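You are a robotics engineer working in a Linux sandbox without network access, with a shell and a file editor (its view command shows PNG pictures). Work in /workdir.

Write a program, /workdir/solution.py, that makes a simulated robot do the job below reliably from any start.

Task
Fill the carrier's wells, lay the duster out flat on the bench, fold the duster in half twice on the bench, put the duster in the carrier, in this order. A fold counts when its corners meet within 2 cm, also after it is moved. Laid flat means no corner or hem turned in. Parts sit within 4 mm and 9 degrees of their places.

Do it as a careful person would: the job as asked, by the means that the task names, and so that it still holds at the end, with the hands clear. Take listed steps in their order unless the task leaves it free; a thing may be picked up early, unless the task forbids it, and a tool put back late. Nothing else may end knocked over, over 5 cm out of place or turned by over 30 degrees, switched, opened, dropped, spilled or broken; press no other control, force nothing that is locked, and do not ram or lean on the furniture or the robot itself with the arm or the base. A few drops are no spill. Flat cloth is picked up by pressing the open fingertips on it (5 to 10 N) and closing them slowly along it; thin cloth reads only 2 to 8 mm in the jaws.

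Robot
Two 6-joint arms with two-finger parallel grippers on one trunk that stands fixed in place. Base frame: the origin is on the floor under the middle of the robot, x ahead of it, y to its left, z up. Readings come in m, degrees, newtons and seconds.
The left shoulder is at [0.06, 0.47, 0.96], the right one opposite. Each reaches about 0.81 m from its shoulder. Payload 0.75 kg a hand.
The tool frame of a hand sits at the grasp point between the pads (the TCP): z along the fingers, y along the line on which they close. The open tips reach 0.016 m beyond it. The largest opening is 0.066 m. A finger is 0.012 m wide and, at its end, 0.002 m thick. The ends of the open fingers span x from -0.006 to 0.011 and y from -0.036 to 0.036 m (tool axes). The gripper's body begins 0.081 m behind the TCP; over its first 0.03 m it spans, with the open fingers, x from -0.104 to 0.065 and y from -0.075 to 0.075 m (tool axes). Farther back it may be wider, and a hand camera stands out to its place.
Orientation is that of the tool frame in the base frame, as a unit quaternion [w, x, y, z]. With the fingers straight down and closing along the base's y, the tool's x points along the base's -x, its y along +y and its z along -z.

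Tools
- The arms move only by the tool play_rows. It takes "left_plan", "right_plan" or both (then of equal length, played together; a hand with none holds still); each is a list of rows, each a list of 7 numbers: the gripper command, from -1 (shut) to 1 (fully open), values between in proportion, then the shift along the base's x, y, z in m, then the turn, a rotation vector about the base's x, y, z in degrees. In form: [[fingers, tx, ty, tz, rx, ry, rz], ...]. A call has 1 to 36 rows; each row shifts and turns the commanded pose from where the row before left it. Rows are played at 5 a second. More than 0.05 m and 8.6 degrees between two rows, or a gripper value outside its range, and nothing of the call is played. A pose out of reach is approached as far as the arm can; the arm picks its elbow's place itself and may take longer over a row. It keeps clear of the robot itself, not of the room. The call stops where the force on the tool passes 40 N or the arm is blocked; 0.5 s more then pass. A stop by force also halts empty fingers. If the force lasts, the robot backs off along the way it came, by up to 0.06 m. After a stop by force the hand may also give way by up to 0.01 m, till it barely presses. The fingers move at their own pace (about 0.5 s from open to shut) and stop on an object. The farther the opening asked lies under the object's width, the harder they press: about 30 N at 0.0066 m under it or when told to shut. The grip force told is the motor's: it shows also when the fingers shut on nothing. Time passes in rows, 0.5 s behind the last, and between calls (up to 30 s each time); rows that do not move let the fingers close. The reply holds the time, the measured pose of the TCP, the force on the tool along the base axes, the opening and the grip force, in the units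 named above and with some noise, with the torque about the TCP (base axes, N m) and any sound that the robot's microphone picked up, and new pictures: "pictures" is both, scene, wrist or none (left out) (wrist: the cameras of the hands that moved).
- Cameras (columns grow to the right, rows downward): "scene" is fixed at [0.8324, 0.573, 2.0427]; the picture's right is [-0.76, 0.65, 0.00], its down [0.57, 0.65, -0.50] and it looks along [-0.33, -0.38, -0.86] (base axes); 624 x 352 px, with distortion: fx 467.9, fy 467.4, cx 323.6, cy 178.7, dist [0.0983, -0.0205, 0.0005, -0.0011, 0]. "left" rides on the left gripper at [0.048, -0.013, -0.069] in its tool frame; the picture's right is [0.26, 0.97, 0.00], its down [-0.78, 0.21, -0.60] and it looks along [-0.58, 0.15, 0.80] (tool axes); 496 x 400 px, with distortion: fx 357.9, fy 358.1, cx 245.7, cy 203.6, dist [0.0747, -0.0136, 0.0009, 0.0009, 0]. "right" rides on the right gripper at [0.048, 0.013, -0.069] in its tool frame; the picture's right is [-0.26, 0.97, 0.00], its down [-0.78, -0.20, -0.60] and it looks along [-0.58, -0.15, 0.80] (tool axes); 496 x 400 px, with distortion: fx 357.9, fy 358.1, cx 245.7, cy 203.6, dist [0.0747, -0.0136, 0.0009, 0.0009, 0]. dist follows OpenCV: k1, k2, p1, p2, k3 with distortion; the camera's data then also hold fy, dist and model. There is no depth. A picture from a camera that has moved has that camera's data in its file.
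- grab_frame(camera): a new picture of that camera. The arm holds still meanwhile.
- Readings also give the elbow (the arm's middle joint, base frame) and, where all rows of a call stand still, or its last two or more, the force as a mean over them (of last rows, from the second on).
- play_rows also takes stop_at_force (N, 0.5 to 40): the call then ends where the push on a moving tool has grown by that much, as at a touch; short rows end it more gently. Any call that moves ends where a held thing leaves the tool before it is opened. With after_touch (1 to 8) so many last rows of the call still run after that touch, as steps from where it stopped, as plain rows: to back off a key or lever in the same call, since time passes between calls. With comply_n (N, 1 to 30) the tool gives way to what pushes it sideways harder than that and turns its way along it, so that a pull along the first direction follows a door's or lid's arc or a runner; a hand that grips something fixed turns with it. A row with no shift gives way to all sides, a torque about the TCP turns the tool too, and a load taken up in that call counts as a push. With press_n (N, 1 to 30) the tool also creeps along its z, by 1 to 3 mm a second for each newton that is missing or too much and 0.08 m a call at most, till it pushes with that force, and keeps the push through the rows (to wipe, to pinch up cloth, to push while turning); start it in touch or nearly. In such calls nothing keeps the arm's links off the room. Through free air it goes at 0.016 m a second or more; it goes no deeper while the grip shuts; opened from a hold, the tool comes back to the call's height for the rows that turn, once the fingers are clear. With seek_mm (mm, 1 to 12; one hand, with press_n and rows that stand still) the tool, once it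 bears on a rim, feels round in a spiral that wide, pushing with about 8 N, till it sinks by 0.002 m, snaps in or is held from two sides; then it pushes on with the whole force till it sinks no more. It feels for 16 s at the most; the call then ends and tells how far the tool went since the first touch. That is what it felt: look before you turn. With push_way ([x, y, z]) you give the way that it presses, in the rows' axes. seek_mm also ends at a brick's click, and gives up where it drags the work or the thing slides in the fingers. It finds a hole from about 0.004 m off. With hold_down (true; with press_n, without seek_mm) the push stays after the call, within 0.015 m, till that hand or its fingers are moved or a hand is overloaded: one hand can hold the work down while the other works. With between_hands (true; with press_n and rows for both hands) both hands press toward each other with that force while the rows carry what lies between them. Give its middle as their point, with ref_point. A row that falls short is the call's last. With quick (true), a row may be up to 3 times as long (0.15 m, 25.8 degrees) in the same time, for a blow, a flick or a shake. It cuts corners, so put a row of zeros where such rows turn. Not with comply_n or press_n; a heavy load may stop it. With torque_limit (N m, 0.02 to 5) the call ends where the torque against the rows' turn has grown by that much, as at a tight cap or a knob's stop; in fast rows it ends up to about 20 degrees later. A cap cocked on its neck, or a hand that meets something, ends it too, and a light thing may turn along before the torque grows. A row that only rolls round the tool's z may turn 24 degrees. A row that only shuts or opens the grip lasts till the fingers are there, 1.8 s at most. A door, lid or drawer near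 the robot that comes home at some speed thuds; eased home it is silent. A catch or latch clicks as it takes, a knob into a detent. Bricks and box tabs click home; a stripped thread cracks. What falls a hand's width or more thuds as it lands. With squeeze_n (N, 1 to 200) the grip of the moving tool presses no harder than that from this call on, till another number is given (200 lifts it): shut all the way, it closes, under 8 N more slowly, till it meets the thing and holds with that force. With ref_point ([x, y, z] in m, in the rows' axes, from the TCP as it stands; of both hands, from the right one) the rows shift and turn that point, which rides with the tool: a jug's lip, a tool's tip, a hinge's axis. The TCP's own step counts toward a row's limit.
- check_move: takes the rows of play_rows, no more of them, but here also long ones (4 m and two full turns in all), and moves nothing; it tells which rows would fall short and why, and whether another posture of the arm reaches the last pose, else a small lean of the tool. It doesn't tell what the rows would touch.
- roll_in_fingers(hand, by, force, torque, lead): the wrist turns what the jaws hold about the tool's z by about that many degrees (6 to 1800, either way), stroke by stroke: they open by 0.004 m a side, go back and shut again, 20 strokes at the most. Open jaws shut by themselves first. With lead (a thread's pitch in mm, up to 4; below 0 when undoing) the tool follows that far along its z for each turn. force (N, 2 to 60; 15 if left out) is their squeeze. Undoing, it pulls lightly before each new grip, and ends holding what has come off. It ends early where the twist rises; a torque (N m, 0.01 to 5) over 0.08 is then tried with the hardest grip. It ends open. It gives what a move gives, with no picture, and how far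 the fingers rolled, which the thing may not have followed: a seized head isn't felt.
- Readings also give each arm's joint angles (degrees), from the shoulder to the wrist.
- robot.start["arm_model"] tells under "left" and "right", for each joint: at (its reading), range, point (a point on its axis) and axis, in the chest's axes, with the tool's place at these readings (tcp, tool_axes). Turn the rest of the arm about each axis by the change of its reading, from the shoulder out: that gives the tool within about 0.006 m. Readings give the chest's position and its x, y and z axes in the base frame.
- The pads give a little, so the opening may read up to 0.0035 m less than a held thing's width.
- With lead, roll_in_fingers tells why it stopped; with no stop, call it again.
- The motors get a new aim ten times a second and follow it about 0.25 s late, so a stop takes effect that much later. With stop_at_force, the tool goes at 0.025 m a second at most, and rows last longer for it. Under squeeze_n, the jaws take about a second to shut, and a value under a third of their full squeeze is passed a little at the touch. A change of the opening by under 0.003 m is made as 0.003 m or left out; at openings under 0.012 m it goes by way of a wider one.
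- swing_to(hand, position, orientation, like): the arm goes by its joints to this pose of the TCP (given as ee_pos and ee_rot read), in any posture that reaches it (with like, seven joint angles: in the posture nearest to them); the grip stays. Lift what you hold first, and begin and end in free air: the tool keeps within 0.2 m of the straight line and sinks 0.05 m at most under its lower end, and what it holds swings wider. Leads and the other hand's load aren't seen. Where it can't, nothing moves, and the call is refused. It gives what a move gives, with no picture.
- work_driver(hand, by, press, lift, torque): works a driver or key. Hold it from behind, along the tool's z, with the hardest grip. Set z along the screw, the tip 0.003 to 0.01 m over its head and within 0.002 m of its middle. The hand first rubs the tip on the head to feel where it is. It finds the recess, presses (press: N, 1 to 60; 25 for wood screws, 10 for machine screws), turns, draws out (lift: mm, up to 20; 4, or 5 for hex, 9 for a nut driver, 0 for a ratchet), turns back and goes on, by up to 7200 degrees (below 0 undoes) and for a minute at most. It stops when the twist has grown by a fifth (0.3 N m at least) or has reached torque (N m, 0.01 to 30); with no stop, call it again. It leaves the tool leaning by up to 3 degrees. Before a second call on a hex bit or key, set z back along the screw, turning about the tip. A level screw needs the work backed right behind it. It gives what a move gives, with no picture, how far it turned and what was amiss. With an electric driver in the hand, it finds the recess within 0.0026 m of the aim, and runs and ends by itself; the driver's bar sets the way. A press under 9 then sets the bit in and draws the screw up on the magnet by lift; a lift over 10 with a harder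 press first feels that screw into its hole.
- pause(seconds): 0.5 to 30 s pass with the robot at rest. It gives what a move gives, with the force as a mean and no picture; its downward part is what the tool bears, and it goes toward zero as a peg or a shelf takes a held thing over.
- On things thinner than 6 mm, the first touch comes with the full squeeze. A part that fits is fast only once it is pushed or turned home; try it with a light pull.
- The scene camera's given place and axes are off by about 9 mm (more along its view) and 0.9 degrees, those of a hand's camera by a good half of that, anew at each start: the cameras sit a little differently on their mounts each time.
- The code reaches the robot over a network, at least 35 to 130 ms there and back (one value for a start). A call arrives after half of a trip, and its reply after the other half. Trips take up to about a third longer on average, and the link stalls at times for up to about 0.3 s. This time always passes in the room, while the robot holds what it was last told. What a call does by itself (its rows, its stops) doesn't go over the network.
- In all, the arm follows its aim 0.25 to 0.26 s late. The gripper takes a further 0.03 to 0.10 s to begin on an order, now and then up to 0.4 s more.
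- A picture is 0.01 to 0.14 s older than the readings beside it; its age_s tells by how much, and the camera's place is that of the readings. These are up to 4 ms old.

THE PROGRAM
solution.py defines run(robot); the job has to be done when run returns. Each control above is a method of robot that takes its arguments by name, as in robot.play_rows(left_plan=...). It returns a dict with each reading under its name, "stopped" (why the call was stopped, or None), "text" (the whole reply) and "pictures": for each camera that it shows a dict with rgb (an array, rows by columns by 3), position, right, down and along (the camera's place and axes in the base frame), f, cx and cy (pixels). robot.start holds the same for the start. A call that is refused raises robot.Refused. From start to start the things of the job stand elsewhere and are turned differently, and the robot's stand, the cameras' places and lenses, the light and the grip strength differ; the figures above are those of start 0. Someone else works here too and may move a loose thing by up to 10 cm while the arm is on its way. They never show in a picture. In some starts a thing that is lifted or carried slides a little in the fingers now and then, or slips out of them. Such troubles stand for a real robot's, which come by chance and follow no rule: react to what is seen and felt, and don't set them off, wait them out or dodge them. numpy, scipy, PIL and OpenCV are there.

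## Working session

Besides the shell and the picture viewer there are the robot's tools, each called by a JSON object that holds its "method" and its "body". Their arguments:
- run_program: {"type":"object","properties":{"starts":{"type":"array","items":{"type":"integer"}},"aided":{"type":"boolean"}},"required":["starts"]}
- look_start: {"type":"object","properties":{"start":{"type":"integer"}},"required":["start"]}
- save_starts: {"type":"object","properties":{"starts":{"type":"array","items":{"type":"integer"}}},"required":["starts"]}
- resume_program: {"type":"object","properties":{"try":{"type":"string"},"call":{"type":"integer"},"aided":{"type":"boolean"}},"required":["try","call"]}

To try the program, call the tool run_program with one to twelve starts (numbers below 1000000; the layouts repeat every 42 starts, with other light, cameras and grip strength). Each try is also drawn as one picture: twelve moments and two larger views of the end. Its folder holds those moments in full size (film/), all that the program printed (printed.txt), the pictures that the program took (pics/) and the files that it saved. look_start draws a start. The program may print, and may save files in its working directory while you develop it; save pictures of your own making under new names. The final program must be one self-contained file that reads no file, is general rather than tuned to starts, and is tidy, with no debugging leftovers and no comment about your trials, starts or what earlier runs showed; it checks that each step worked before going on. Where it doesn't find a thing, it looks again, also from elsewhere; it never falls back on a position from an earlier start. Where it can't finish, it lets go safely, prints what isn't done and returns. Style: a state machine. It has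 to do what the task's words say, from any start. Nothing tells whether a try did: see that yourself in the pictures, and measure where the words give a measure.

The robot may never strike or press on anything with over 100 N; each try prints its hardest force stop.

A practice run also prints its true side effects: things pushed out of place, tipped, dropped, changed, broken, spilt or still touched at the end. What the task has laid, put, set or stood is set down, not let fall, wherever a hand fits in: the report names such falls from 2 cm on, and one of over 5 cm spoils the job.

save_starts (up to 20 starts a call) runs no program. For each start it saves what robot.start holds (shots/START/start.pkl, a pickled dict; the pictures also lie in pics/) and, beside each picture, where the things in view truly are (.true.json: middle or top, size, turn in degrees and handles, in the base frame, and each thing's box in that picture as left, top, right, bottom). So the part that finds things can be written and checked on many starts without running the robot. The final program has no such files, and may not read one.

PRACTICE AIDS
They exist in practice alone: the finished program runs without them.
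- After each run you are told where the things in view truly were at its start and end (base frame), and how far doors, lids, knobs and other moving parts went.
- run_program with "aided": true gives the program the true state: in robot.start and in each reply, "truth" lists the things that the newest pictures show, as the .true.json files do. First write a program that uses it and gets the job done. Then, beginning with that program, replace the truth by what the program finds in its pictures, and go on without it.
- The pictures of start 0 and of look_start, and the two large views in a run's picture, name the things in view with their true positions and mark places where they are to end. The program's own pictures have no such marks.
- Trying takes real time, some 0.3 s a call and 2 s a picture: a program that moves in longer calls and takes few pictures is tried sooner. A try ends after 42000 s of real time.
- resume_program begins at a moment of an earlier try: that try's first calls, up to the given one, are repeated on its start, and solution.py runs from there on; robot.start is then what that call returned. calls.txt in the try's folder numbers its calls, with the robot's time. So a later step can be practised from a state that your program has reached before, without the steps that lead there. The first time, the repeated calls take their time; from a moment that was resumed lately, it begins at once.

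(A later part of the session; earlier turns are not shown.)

```bash
cd /workdir/dev; wc -l *.py | tail -60; cat a_core.py
```

```text
   666 a_core.py
   229 b_sight.py
   298 c_parts.py
     7 crop.py
    74 d_setup.py
    52 devutil.py
   153 e_cloth.py
   131 f_flat.py
   121 g_job.py
    28 geo.py
    34 lib0.py
    17 mont.py
     9 mp.py
    84 rings.py
     5 sol_parts.py
    10 t1.py
    14 t10.py
    21 t11.py
     8 t12.py
    23 t13.py
    18 t14.py
    11 t15.py
    21 t16.py
    51 t17.py
    17 t18.py
    27 t19.py
    15 t2.py
    10 t20.py
    17 t21.py
    33 t3.py
    14 t30.py
    17 t31.py
    19 t32.py
    30 t33.py
    13 t34.py
    11 t35.py
    28 t36.py
    12 t37.py
    16 t38.py
    49 t4.py
    30 t5.py
    32 t6.py
    24 t7.py
    53 t8.py
    41 t9.py
    20 tab.py
    11 vw.py
    66 x_cloth.py
    76 x_cloth_old.py
    11 x_parts.py
  2777 total
import collections
import itertools

import cv2
import numpy as np
from scipy import ndimage
from scipy.optimize import least_squares
from scipy.spatial.transform import Rotation

BENCH = 0.740       # height of the bench's top
UP = np.array([0.0, 0.0, 1.0])
OPENING = 0.066     # of the fully open fingers
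TIP = np.array([0.003, 0.0, 0.016])     # middle of the fingertips, in the tool frame


class Setback(Exception):
    """A step did not work out."""


# ---------------------------------------------------------------- geometry

def turn(vector):
    """Rotation matrix of a rotation vector (radians)."""
    return cv2.Rodrigues(np.asarray(vector, float))[0]


def turn_of(matrix):
    """Rotation vector (radians) of a rotation matrix."""
    return Rotation.from_matrix(matrix).as_rotvec()


def spin(degrees):
    return turn(UP * np.radians(degrees))


def pose(rotation=None, position=(0, 0, 0)):
    frame = np.eye(4)
    if rotation is not None:
        frame[:3, :3] = rotation
    frame[:3, 3] = position
    return frame


def shifted(frame, shift):
    return pose(frame[:3, :3], frame[:3, 3] + shift)


def nudged(frame, step):
    """The frame turned about its own origin by step[:3] and shifted by step[3:]."""
    return pose(turn(step[:3]) @ frame[:3, :3], frame[:3, 3] + step[3:])


def gap(frame, goal):
    """The step with which nudged() takes frame to goal."""
    return np.r_[turn_of(goal[:3, :3] @ frame[:3, :3].T), goal[:3, 3] - frame[:3, 3]]


def apply(frame, points):
    return np.asarray(points, float) @ frame[:3, :3].T + frame[:3, 3]


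def inverse(frame):
    return pose(frame[:3, :3].T, -frame[:3, :3].T @ frame[:3, 3])


def length(vector):
    return np.linalg.norm(vector, axis=-1)


def unit(vector):
    return vector / np.maximum(length(vector), 1e-12)[..., None]


def bearing(vector):
    return np.degrees(np.arctan2(vector[1], vector[0]))


def way(degrees):
    return spin(degrees)[:, 0]


def wrap(degrees, period=360):
    return (degrees + period / 2) % period - period / 2


def at_height(point, height):
    return np.array([point[0], point[1], height])


def hand(yaw, lean=0.0, toward=None):
    """Fingers down with the camera looking along yaw; then the tips lean toward a bearing."""
    axis = np.cross(way(yaw if toward is None else toward), UP)
    return turn(axis * np.radians(lean)) @ spin(yaw) @ np.diag([-1.0, 1.0, -1.0])


def holding(rotation, point, local=TIP):
    """The tool pose that brings a point of the tool to a point in the room."""
    return pose(rotation, np.asarray(point, float) - rotation @ local)


def between(first, last, count):
    step = gap(first, last)
    return [nudged(first, step * (i + 1) / count) for i in range(count)]


def soften(errors, scale):
    """Errors whose squares make a robust cost."""
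    return np.sign(errors) * np.sqrt(np.log1p((errors / scale) ** 2)) * scale


# ---------------------------------------------------------------- pictures

class View:
    """A picture with its lens and the place it was taken from."""

    def __init__(self, picture):
        self.rgb = np.asarray(picture["rgb"], np.float32)
        u, _, vt = np.linalg.svd(np.array([picture[k] for k in ("right", "down", "along")], float).T)
        self.told = self.pose = pose(u @ vt, picture["position"])
        self.focal = np.array([picture["f"], picture.get("fy", picture["f"])], float)
        self.centre = np.array([picture["cx"], picture["cy"]], float)
        self.dist = np.array(picture.get("dist", np.zeros(5)), float)
        self.size = np.array(self.rgb.shape[1::-1])
        self.clear = np.ones(self.rgb.shape[:2], bool)      # not hidden by the fingers
        self.joints = self.tool = None

    @property
    def eye(self):
        return self.pose[:3, 3]

    def pixels(self, points, camera=None):
        local = apply(inverse(self.pose if camera is None else camera), points)
        x, y = np.moveaxis(local[..., :2] / np.maximum(local[..., 2:], 1e-3), -1, 0)
        k1, k2, p1, p2, k3 = self.dist
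        r2 = np.minimum(x * x + y * y, 2.0)
        k = 1 + r2 * (k1 + r2 * (k2 + r2 * k3))
        bent = [x * k + 2 * p1 * x * y + p2 * (r2 + 2 * x * x), y * k + p1 * (r2 + 2 * y * y) + 2 * p2 * x * y]
        return np.clip(np.stack(bent, -1) * self.focal + self.centre, -1e4, 1e4)

    def rays(self, pixels):
        """Directions of pixels in the camera's frame."""
        lens = np.array([[self.focal[0], 0, self.centre[0]], [0, self.focal[1], self.centre[1]], [0, 0, 1]])
        flat = cv2.undistortPoints(np.asarray(pixels, float).reshape(-1, 1, 2), lens, self.dist).reshape(-1, 2)
        return np.c_[flat, np.ones(len(flat))]

    def on_level(self, pixels, height):
        rays = self.rays(pixels) @ self.pose[:3, :3].T
        return self.eye + rays * ((height - self.eye[2]) / np.minimum(rays[:, 2], -1e-3))[:, None]

    def sees(self, pixels):
        inside = ((pixels >= 2) & (pixels <= self.size - 3)).all(-1)
        index = np.clip(np.rint(pixels), 0, self.size - 1).astype(int)
        return inside & self.clear[index[..., 1], index[..., 0]]


def sample(image, pixels):
    return ndimage.map_coordinates(image, [pixels[..., 1], pixels[..., 0]], order=1, mode="nearest")


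def blur(image, sigma):
    return cv2.GaussianBlur(image, (0, 0), sigma)


def peaks(scores):
    """Place (fractional index) and height of each row's highest score."""
    rows, best = np.arange(len(scores)), scores[:, 1:-1].argmax(1) + 1
    a, b, c = scores[rows, best - 1], scores[rows, best], scores[rows, best + 1]
    return best + np.clip(0.5 * (a - c) / np.minimum(a - 2 * b + c, -1e-6), -1, 1), b


class Grid:
    """A level raster over the bench; rows run along x, columns along y."""

    def __init__(self, low, high, step):
        self.low, self.step = np.array(low[:2], float), step
        self.shape = tuple(np.ceil((np.array(high[:2]) - self.low) / step).astype(int))

    def points(self, height):
        cells = np.moveaxis(np.indices(self.shape), 0, -1)
        return np.concatenate([self.place(cells), np.full(self.shape + (1,), height)], -1)

    def place(self, cells):
        return self.low + np.asarray(cells) * self.step

    def cells(self, points):
        return (np.asarray(points)[..., :2] - self.low) / self.step

    def unwarp(self, view, image, height):
        """The image as seen from straight above, and where the view covers it."""
        pixels = view.pixels(self.points(height)).astype(np.float32)
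        flat = cv2.remap(image, pixels[..., 0], pixels[..., 1], cv2.INTER_LINEAR, borderMode=cv2.BORDER_REPLICATE)
        return flat, view.sees(pixels)


# ---------------------------------------------------------------- the fingers in a hand's picture

def finger_corners(width):
    """Near and far corner of each fingertip, in the tool frame."""
    return np.array([[x, side * width / 2, 0.016] for side in (1, -1) for x in (0.0089, -0.0016)])


def finger_edges(width):
    """For each finger its near side, its end and its far side, as (from, to) in the tool frame."""
    corners, edges = finger_corners(width).reshape(2, 2, 3), []
    for side, (near, far) in zip((1, -1), corners):
        edges += [(near, near + 0.024 * np.array([0.222, 0.37 * side, -1])), (near, far),
                  (far, far + 0.03 * np.array([-0.313, 0.075 * side, -1]))]
    return np.array(edges)


def hide_fingers(view, width):
    hidden = np.zeros(view.clear.shape, np.uint8)
    camera = inverse(view.tool) @ view.pose
    for near, _, far in finger_edges(width).reshape(2, 3, 2, 3):
        tips, sides = view.pixels(np.array([near, far]), camera).transpose(1, 0, 2)
        ends = tips + 900 * unit(sides - tips)
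        outline = np.array([ends[0], tips[0], tips[1], ends[1]]).astype(np.int32)
        cv2.fillPoly(hidden, [outline], 1)
    view.clear = cv2.dilate(hidden, np.ones((7, 7), np.uint8)) == 0


def find_fingertips(view, mount, width):
    """Rays to the four corners of the fingertips, or None where the background hides them."""
    light = blur(view.rgb.mean(2), 0.8)
    edges = finger_edges(width)
    points = edges[:, :1] + np.linspace(0.12, 0.88, 12)[None, :, None] * (edges[:, 1:] - edges[:, :1])

    def outline(step):
        pixels = view.pixels(points, nudged(mount, step))
        normals = unit(pixels[:, -1] - pixels[:, 0])[:, ::-1] * [1, -1]
        inside = pixels.reshape(2, -1, 2).mean(1).repeat(3, 0)
        normals *= np.sign(((pixels.mean(1) - inside) * normals).sum(1))[:, None]
        return pixels.reshape(-1, 2), normals.repeat(12, 0)

    step = np.zeros(6)
    for span in (45, 25, 12, 6, 4):
        pixels, normals = outline(step)
        offsets = np.arange(-span - 1, span + 1.01, 0.5)
        values = sample(light, pixels[:, None] + offsets[None, :, None] * normals[:, None])
        index, rise = peaks(values[:, 4:] - values[:, :-4])
        found, good = pixels + (index * 0.5 - span)[:, None] * normals, rise > 12

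        def misfit(trial):
            guess, across = outline(trial)
            errors = ((guess - found) * across).sum(1) * good
            return np.r_[soften(errors, span / 5) / 0.5, trial[:3] / 0.015, trial[3:] / 0.006]
        step = least_squares(misfit, step, method="lm").x
    lines = []
    for edge, usable in zip(found.reshape(6, 12, 2), good.reshape(6, 12)):
        if usable.sum() < 8:
            return None
        rays = view.rays(edge[usable])
        dx, dy, x, y = cv2.fitLine(np.float32(rays[:, :2] * 400), cv2.DIST_HUBER, 0.3, 1e-3, 1e-3).ravel()
        lines.append(np.array([-dy, dx, (dy * x - dx * y) / 400]))
        if np.median(abs(rays @ lines[-1])) > 0.001:
            return None
    rays = np.array([np.cross(lines[i], lines[i + 1]) for i in (0, 1, 3, 4)])
    rays /= rays[:, 2:]
    fitted = apply(inverse(nudged(mount, step)), finger_corners(width))
    return rays if abs(fitted / fitted[:, 2:] - rays).max() < 0.007 else None


# ---------------------------------------------------------------- the carrier

DECK = 0.025        # height of the wells' deck over the bench
FLOOR = 0.004       # of the wells' and the compartment's floor
WELLS = {           # in the carrier's frame: middle, half sizes of the painted ring, weights of its colour
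    "screen spray": ((0.073, -0.079), (0.0211, 0), (0.2, 0.2, 0.2)),
    "contact cleaner": ((0.073, -0.1414), (0.0238, 0), (1, -0.5, -0.5)),
    "dusting brush": ((0.004, -0.079), (0.0172, 0), (1, 0, -1)),
    "heat paste": ((0.004, -0.1414), (0.0273, 0), (-1, 0, 1)),
    "solder dispenser": ((-0.065, -0.079), (0.0148, 0), (-0.6, 1, -0.4)),
    "fuse pack": ((-0.065, -0.1414), (0.0136, 0.0234), (0.5, 0, -0.5)),
}
WELLS_MIDDLE = np.array([0.004, -0.110, DECK])
COMPARTMENT = np.array([0.0, 0.065, FLOOR])


def carrier_at(x, y, yaw):
    return pose(turn(UP * yaw), (x, y, BENCH))


def well_ring(name):
    """Points along a well's ring and their outward normals, in the carrier's frame."""
    middle, (a, b), _ = WELLS[name]
    if b:
        long, short = np.linspace(-0.8, 0.8, 12), np.linspace(-0.7, 0.7, 8)
        points = np.r_[np.c_[np.full(12, a), long * b], np.c_[short * a, np.full(8, b)]]
        normals = np.r_[np.tile([1.0, 0], (12, 1)), np.tile([0, 1.0], (8, 1))]
        points, normals = np.r_[points, -points], np.r_[normals, -normals]
    else:
        angles = np.arange(40) * np.pi / 20
        normals = np.c_[np.cos(angles), np.sin(angles)]
        points = a * normals
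    return np.c_[points + middle, np.full(40, DECK)], np.c_[normals, np.zeros(40)]


def ring_colour(view, name):
    return view.rgb @ np.float32(WELLS[name][2])


def search_carrier(view, low, high, yaws):
    """The carrier's frame, as it seems in this view, where the pattern of the rings fits best."""
    grid = Grid(low, high, 0.002)
    ridges = {}
    for name in WELLS:
        flat, seen = grid.unwarp(view, ring_colour(view, name), BENCH + DECK)
        ridge = blur(flat, 0.8) - blur(flat, 2.0)
        ridges[name] = np.clip(ridge, -2.5, 2.5) * seen
    best, found = -np.inf, None
    for scale in (0.9, 0.95, 1.0, 1.05, 1.1):
        def response(name, yaw):
            kernel = np.zeros((37, 37), np.float32)
            ring = (well_ring(name)[0] - [*WELLS[name][0], DECK]) @ spin(yaw).T * scale / grid.step
            np.add.at(kernel, tuple(np.rint(ring[:, :2] + 18).astype(int).T), 1 / len(ring))
            return cv2.filter2D(ridges[name], -1, kernel, borderType=cv2.BORDER_CONSTANT)
        discs = {name: cv2.dilate(response(name, 0), np.ones((3, 3))) for name in WELLS if not WELLS[name][1][1]}
        for yaw in yaws:
            total = 0
            for name, (middle, _, _) in WELLS.items():
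                scores = discs[name] if name in discs else cv2.dilate(response(name, yaw), np.ones((3, 3)))
                offset = spin(yaw)[:2, :2] @ (middle - WELLS_MIDDLE[:2]) * scale / grid.step
                total = total + cv2.warpAffine(scores, np.float32([[1, 0, -offset[1]], [0, 1, -offset[0]]]),
                                               scores.shape[::-1])
            total = blur(total, 1.0)
            if total.max() > best:
                best, found = total.max(), (scale, yaw, np.unravel_index(total.argmax(), total.shape))
    scale, yaw, cell = found
    middle = view.eye + (at_height(grid.place(cell), BENCH + DECK) - view.eye) / scale
    return holding(spin(yaw), middle, WELLS_MIDDLE), best


def fit_rings(view, carrier, spans=(0.008, 0.004, 0.002, 0.0015), trust=(0.1, 0.05)):
    """The camera's pose in the carrier's frame, its weight matrix and how many ring points agree."""
    prior = camera = inverse(carrier) @ view.pose
    colours = {name: blur(ring_colour(view, name), 0.8) for name in WELLS}
    fine, side = 0.00025, 12
    for span in spans:
        marks, normals, rays = [], [], []
        offsets = np.arange(-span - side * fine, span + (side + 0.5) * fine, fine)
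        for name in WELLS:
            points, outward = well_ring(name)
            pixels = view.pixels(points[:, None] + offsets[None, :, None] * outward[:, None], camera)
            values = ndimage.uniform_filter1d(sample(colours[name], pixels), 5, axis=1)
            middle, inner, outer = values[:, side:-side], values[:, :-2 * side], values[:, 2 * side:]
< truncated lines 398-416 >
...t(trust, 3)]
        fit = least_squares(misfit, np.zeros(6), method="lm")
        agreeing = int((abs(errors(fit.x)) < 0.7).sum())
        camera = nudged(camera, fit.x)
    spread = np.linalg.inv(fit.jac.T @ fit.jac) + np.diag(np.repeat([0.002, 0.0005], 3) ** 2)
    return camera, np.linalg.cholesky(np.linalg.inv(spread)).T, agreeing


# ---------------------------------------------------------------- the arms

def order(width):
    """The gripper command for an opening."""
    return np.clip(2 * np.asarray(width) / OPENING - 1, -1, 1)


class Arm:
    """One arm: its kinematics, the errors of its readings and the slack in its joints."""

    JOINTS = [0, 1, 3, 4, 5, 6]
    # Unknowns: joint offsets, base shift, camera mount (turn, shift), joint gains.
    USUAL = np.r_[np.radians([0, -1.25, 0.55, 0, 0, 0]), 0, 0, -0.006, [0] * 6, 0.002, -0.006, -0.011, 0.003, -0.011, -0.004]
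    SPREAD = np.r_[np.radians([0.8, 0.5, 0.6, 3, 3, 3]), 0.01, 0.005, 0.003, [0.008] * 3, [0.005] * 3, [0.004] * 6]
    TYPICAL = np.radians([0, 10, 95, 0, 70, 0])

    def __init__(self, side, start):
        self.side = side
        model = start["arm_model"][side]
        chest = pose(np.array(start["chest axes"], float).T, start["chest position"])
        self.zero = np.radians(model["at"])[self.JOINTS]
        self.limits = np.radians(model["range"])[self.JOINTS]
        self.axes = unit(np.array(model["axis"])[self.JOINTS] @ chest[:3, :3].T)
        self.pivots = apply(chest, np.array(model["point"])[self.JOINTS])
        u, _, vt = np.linalg.svd(np.array(model["tool_axes"]).T)
        self.rest = chest @ pose(u @ vt, model["tcp"])
        self.shoulder = self.pivots[1]
        self.span = length(self.pivots[2] - self.pivots[1]) + length(self.pivots[4] - self.pivots[2])
        self.wrist = apply(inverse(self.rest), self.pivots[4])
        self.errors = self.USUAL
        self.slack = np.zeros(6)
        self.grip = 1.0
        self.balance = np.ones(3, np.float32)       # of its camera's colours
        self.read(start)
        self.mount = inverse(self.chain(self.joints)[0]) @ View(start["pictures"][side]).told

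    def read(self, reply):
        w, x, y, z = reply[self.side + "_ee_rot"]
        told = pose(Rotation.from_quat([x, y, z, w]).as_matrix(), reply[self.side + "_ee_pos"])
        self.joints = self.solve(told, np.radians(reply[self.side + "_joint angles"])[self.JOINTS])
        self.width = reply[self.side + "_gripper_width"]
        self.force = np.array(reply.get(self.side + "_mean force", reply[self.side + "_ft_force"]))

    def chain(self, joints):
        """The tool's pose at these joint angles, and its Jacobian."""
        frame, axes, pivots = np.eye(4), np.empty((6, 3)), np.empty((6, 3))
        for i in range(6):
            axes[i], pivots[i] = frame[:3, :3] @ self.axes[i], apply(frame, self.pivots[i])
            rotation = turn(self.axes[i] * (joints[i] - self.zero[i]))
            frame = frame @ pose(rotation, self.pivots[i] - rotation @ self.pivots[i])
        tool = frame @ self.rest
        return tool, np.c_[axes, np.cross(axes, tool[:3, 3] - pivots)].T

    def solve(self, tool, joints):
        for _ in range(25):
            frame, jacobian = self.chain(joints)
            miss = gap(frame, tool)
            if abs(miss).max() < 1e-5:
                break
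            step = np.linalg.solve(jacobian.T @ jacobian + 1e-5 * np.eye(6), jacobian.T @ miss)
            joints = joints + step * min(1.0, 0.4 / abs(step).max())
        return joints

    def true_joints(self, joints, errors):
        return joints + errors[:6] + errors[15:] * (joints - self.TYPICAL)

    def tool_at(self, joints, errors=None):
        """Where the tool truly is when the joints read so."""
        errors = self.errors if errors is None else errors
        return shifted(self.chain(self.true_joints(joints, errors))[0], errors[6:9])

    def joints_for(self, tool, near):
        offsets, gains = self.errors[:6], self.errors[15:]
        joints = self.solve(shifted(tool, -self.errors[6:9]), self.true_joints(near, self.errors))
        return (joints - offsets + gains * self.TYPICAL) / (1 + gains)

    @property
    def tool(self):
        return self.tool_at(self.joints)

    @property
    def tip(self):
        return apply(self.tool, TIP)

    def camera_at(self, view, errors=None):
        errors = self.errors if errors is None else errors
        mount = inverse(self.chain(view.joints)[0]) @ view.told
        return self.tool_at(view.joints, errors) @ nudged(mount, errors[9:15])

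    def toward(self, point):
        return bearing(np.asarray(point)[:2] - self.shoulder[:2])

    def stretch(self, tool):
        """How much of its length the arm needs for this pose."""
        return length(apply(tool, self.wrist) - self.errors[6:9] - self.shoulder) / self.span

    def allows(self, joints):
        """Within the joints' ranges, and with the wrist well away from lying straight."""
        margin = np.radians(5)
        return bool((joints > self.limits[:, 0] + margin).all() and (joints < self.limits[:, 1] - margin).all()
                    and abs(joints[3]) < np.radians(90) and joints[4] > np.radians(12))

    def posture(self, tool):
        """The joint readings for a pose, or None if it is out of reach."""
        if not 0.33 < self.stretch(tool) < 0.975:
            return None
        heading = self.toward(apply(tool, self.wrist)) * self.axes[0][2]
        roll = wrap(self.toward(tool[:3, 3]) - bearing(tool[:3, 1]) + 90) * self.axes[0][2]
        joints = self.joints_for(tool, self.TYPICAL + np.radians([heading, 0, 0, 0, 0, roll]))
        return joints if abs(gap(self.tool_at(joints), tool)).max() < 1e-3 and self.allows(joints) else None

    def reaches(self, tool):
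        return self.posture(tool) is not None

    def route(self, first, goal):
        """Poses along the way to a goal: a straight line if the joints can follow it, else by the joints."""
        last = self.posture(goal)
        line, joints = between(self.tool_at(first), goal, 12), [first]
        for tool in line:
            joints.append(self.joints_for(tool, joints[-1]))
        straight = (all(map(self.allows, joints[2:])) and max(map(self.stretch, line)) < 0.985
                    and abs(np.diff(joints, axis=0)).max() < 0.5)
        if last is None or straight and abs(joints[-1] - last).max() < 0.01:
            return np.array(joints)
        return np.linspace(first, last, 13)

    def aiming(self, rotation, point, distance, spot=(0.0, -0.1)):
        """The tool pose that shows a point, at this distance, between the fingers."""
        mount = nudged(self.mount, self.errors[9:15])
        return holding(rotation, point, apply(mount, distance * unit(np.array([*spot, 1.0]))))

    def friction(self):
        """By how much each joint trails its command; the shoulder's share grows with the reach."""
        reach = length(self.tip[:2] - self.shoulder[:2])
        return np.radians([0.18, 0.25 + 1.15 * reach, 0.4, 0.2, 0.25, 0.2])

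    def rows(self, tools, grips):
        """Rows that take the tool through these true poses, allowing for the joints' friction."""
        joints, slack, friction = self.joints, self.slack, self.friction()
        command, rows = self.chain(joints + slack)[0], []
        for tool, grip in zip(tools, grips):
            if tool is not None:
                goal = self.joints_for(tool, joints)
                urge = np.clip((goal - joints) / np.radians(0.08), -1, 1)
                slack = slack + abs(urge) ** 2 * (np.sign(urge) * friction - slack)
                joints = goal
            step = gap(command, self.chain(joints + slack)[0])
            step /= max(1.0, length(step[:3]) / np.radians(8.5), length(step[3:]) / 0.049)
            command = nudged(command, step)
            rows.append([float(v) for v in (grip, *step[3:], *np.degrees(step[:3]))])
        return rows, (self.joints, joints + slack, slack)

    def catch_up(self, before, aim, slack):
        """After a move: a joint that was dragged along trails by its friction, the others by what is left."""
        friction = self.friction()
        dragged = (self.joints - before) * np.sign(slack) > np.radians(0.15)
        self.slack = np.clip(np.where(dragged, slack, aim - self.joints), -friction, friction)


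class Rig:
    """Both arms and the cameras, in true coordinates."""

    def __init__(self, robot):
        self.robot = robot
        self.left, self.right = Arm("left", robot.start), Arm("right", robot.start)
        self.arms = [self.left, self.right]
        self.reply = robot.start

    def other(self, arm):
        return self.left if arm is self.right else self.right

    def take(self, reply):
        self.reply = reply
        if "left the tool" in (reply["stopped"] or ""):
            self.reply = dict(reply, stopped="slipped")
            reply = self.robot.pause(seconds=1.5)       # the empty fingers shut meanwhile
        for arm in self.arms:
            arm.read(reply)

    def play(self, paths, grips=None, **options):
        """Play poses (None: stand still) row by row. Returns why it was stopped, or None."""
        count = max(map(len, paths.values()))
        for first in range(0, count, 36):
            plans, aims = {}, {}
            for arm, path in paths.items():
                tools = (list(path) + [None] * count)[:count][first:first + 36]
                orders = np.broadcast_to((grips or {}).get(arm, arm.grip), count)[first:first + 36]
                plans[arm.side + "_plan"], aims[arm] = arm.rows(tools, orders)
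                arm.grip = float(orders[-1])
            self.take(self.robot.play_rows(**plans, **options))
            for arm, aim in aims.items():
                arm.catch_up(*aim)
                if "measured one" in (self.reply["stopped"] or "") or self.reply["stopped"] == "slipped":
                    arm.slack = np.zeros(6)
            if self.reply["stopped"] or "out of reach" in self.reply["text"]:
                return self.reply["stopped"] or "out of reach"
        return None

    def move(self, goals, speed=0.15, **options):
        """Take each arm along straight lines through its poses, all in step."""
        goals = {arm: way_ if isinstance(way_, list) else [way_] for arm, way_ in goals.items()}
        paths, joints = {arm: [] for arm in goals}, {arm: arm.joints for arm in goals}
        for leg in zip(*goals.values()):
            routes = {arm: arm.route(joints[arm], goal) for arm, goal in zip(goals, leg)}
            count = 1
            for arm, route in routes.items():
                tools = [arm.tool_at(j) for j in route]
                steps = np.array([gap(a, b) for a, b in zip(tools, tools[1:])])
                need = np.maximum(length(steps[:, 3:]) / min(speed / 5, 0.042), length(steps[:, :3]) / np.radians(7))
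                count = max(count, int(np.ceil(need.max() * len(need))))
            for arm, route in routes.items():
                shares = np.arange(1, count + 1) / count * (len(route) - 1)
                along = np.array([np.interp(shares, np.arange(len(route)), column) for column in route.T]).T
                paths[arm] += [arm.tool_at(j) for j in along]
                joints[arm] = route[-1]
        return self.play(paths, **options)

    def settle(self, goals, within=0.001, tries=5):
        """Correct what friction and sag have left."""
        for _ in range(tries):
            misses = [gap(arm.tool, goal) for arm, goal in goals.items()]
            if all(length(m[3:]) < within and length(m[:3]) < within * 8 for m in misses):
                return
            if self.play({arm: [goal, None] for arm, goal in goals.items()}):
                return

    def set_grip(self, arm, width, **options):
        self.play({arm: [None] * 3}, {arm: order(width)}, **options)

    def look(self, arm):
        reply = self.robot.play_rows(**{arm.side + "_plan": [[arm.grip, 0, 0, 0, 0, 0, 0]]}, pictures="wrist")
        self.take(reply)
        view = View(reply["pictures"][arm.side])
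        view.rgb, view.joints, view.tool = view.rgb * arm.balance, arm.joints, arm.tool
        view.pose = arm.camera_at(view)
        hide_fingers(view, arm.width)
        return view

    def look_scene(self):
        return View(self.robot.grab_frame(camera="scene")["pictures"]["scene"])


class Calibration:
    """Finds the errors of the arms' readings, and the carrier, from views of its rings."""

    def __init__(self, rig):
        self.rig = rig
        self.sightings, self.fingertips = [], {}
        self.place = None       # x, y and yaw of the carrier

    @property
    def carrier(self):
        return carrier_at(*self.place)

    def add_fingertips(self, arm, view):
        rays = find_fingertips(view, arm.mount, arm.width)
        if rays is not None:
            self.fingertips[arm] = (rays, arm.width)
            self.solve()
        return rays is not None

    def add_rings(self, arm, view, low, high, yaws):
        seeming, _ = search_carrier(view, low, high, yaws)
        camera, weight, agreeing = fit_rings(view, seeming)
        if agreeing < 100 or length(turn_of((view.pose @ inverse(camera))[:3, :3])[:2]) > np.radians(12):
            return False
        if self.place is None:
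            seeming = view.pose @ inverse(camera)
            self.place = np.array([*seeming[:2, 3], np.radians(bearing(seeming[:3, 0]))])
        self.sightings.append((arm, view, camera, weight))
        deck = view.pixels(WELLS_MIDDLE + [(x, y, 0) for x in np.linspace(-0.1, 0.1, 20) for y in np.linspace(-0.06, 0.06, 12)], camera)
        grey = np.float32([np.median(sample(blur(view.rgb[..., k], 1.5), deck[view.sees(deck)])) for k in range(3)])
        arm.balance = arm.balance * (grey.mean() / grey) ** 0.5
        self.solve()
        return True

    def solve(self):
        arms, count = self.rig.arms, len(Arm.SPREAD)
        before = np.zeros(3) if self.place is None else self.place

        def misfit(unknowns):
            errors = dict(zip(arms, unknowns[3:].reshape(2, count)))
            into = inverse(carrier_at(*unknowns[:3]))
            terms = [unknowns[:3] - before] + [(errors[arm] - Arm.USUAL) / Arm.SPREAD for arm in arms]
            for arm, view, camera, weight in self.sightings:
                terms.append(soften(weight @ gap(camera, into @ arm.camera_at(view, errors[arm])), 4))
            for arm, (rays, width) in self.fingertips.items():
                corners = apply(inverse(nudged(arm.mount, errors[arm][9:15])), finger_corners(width))
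                terms.append(((corners / corners[:, 2:] - rays)[:, :2] / 0.002).ravel())
            return np.concatenate(terms)
        fit = least_squares(misfit, np.r_[before, arms[0].errors, arms[1].errors], method="lm", xtol=1e-4, ftol=1e-4)
        for arm, errors in zip(arms, fit.x[3:].reshape(2, count)):
            arm.errors = errors
        if self.place is not None:
            self.place = fit.x[:3]
```

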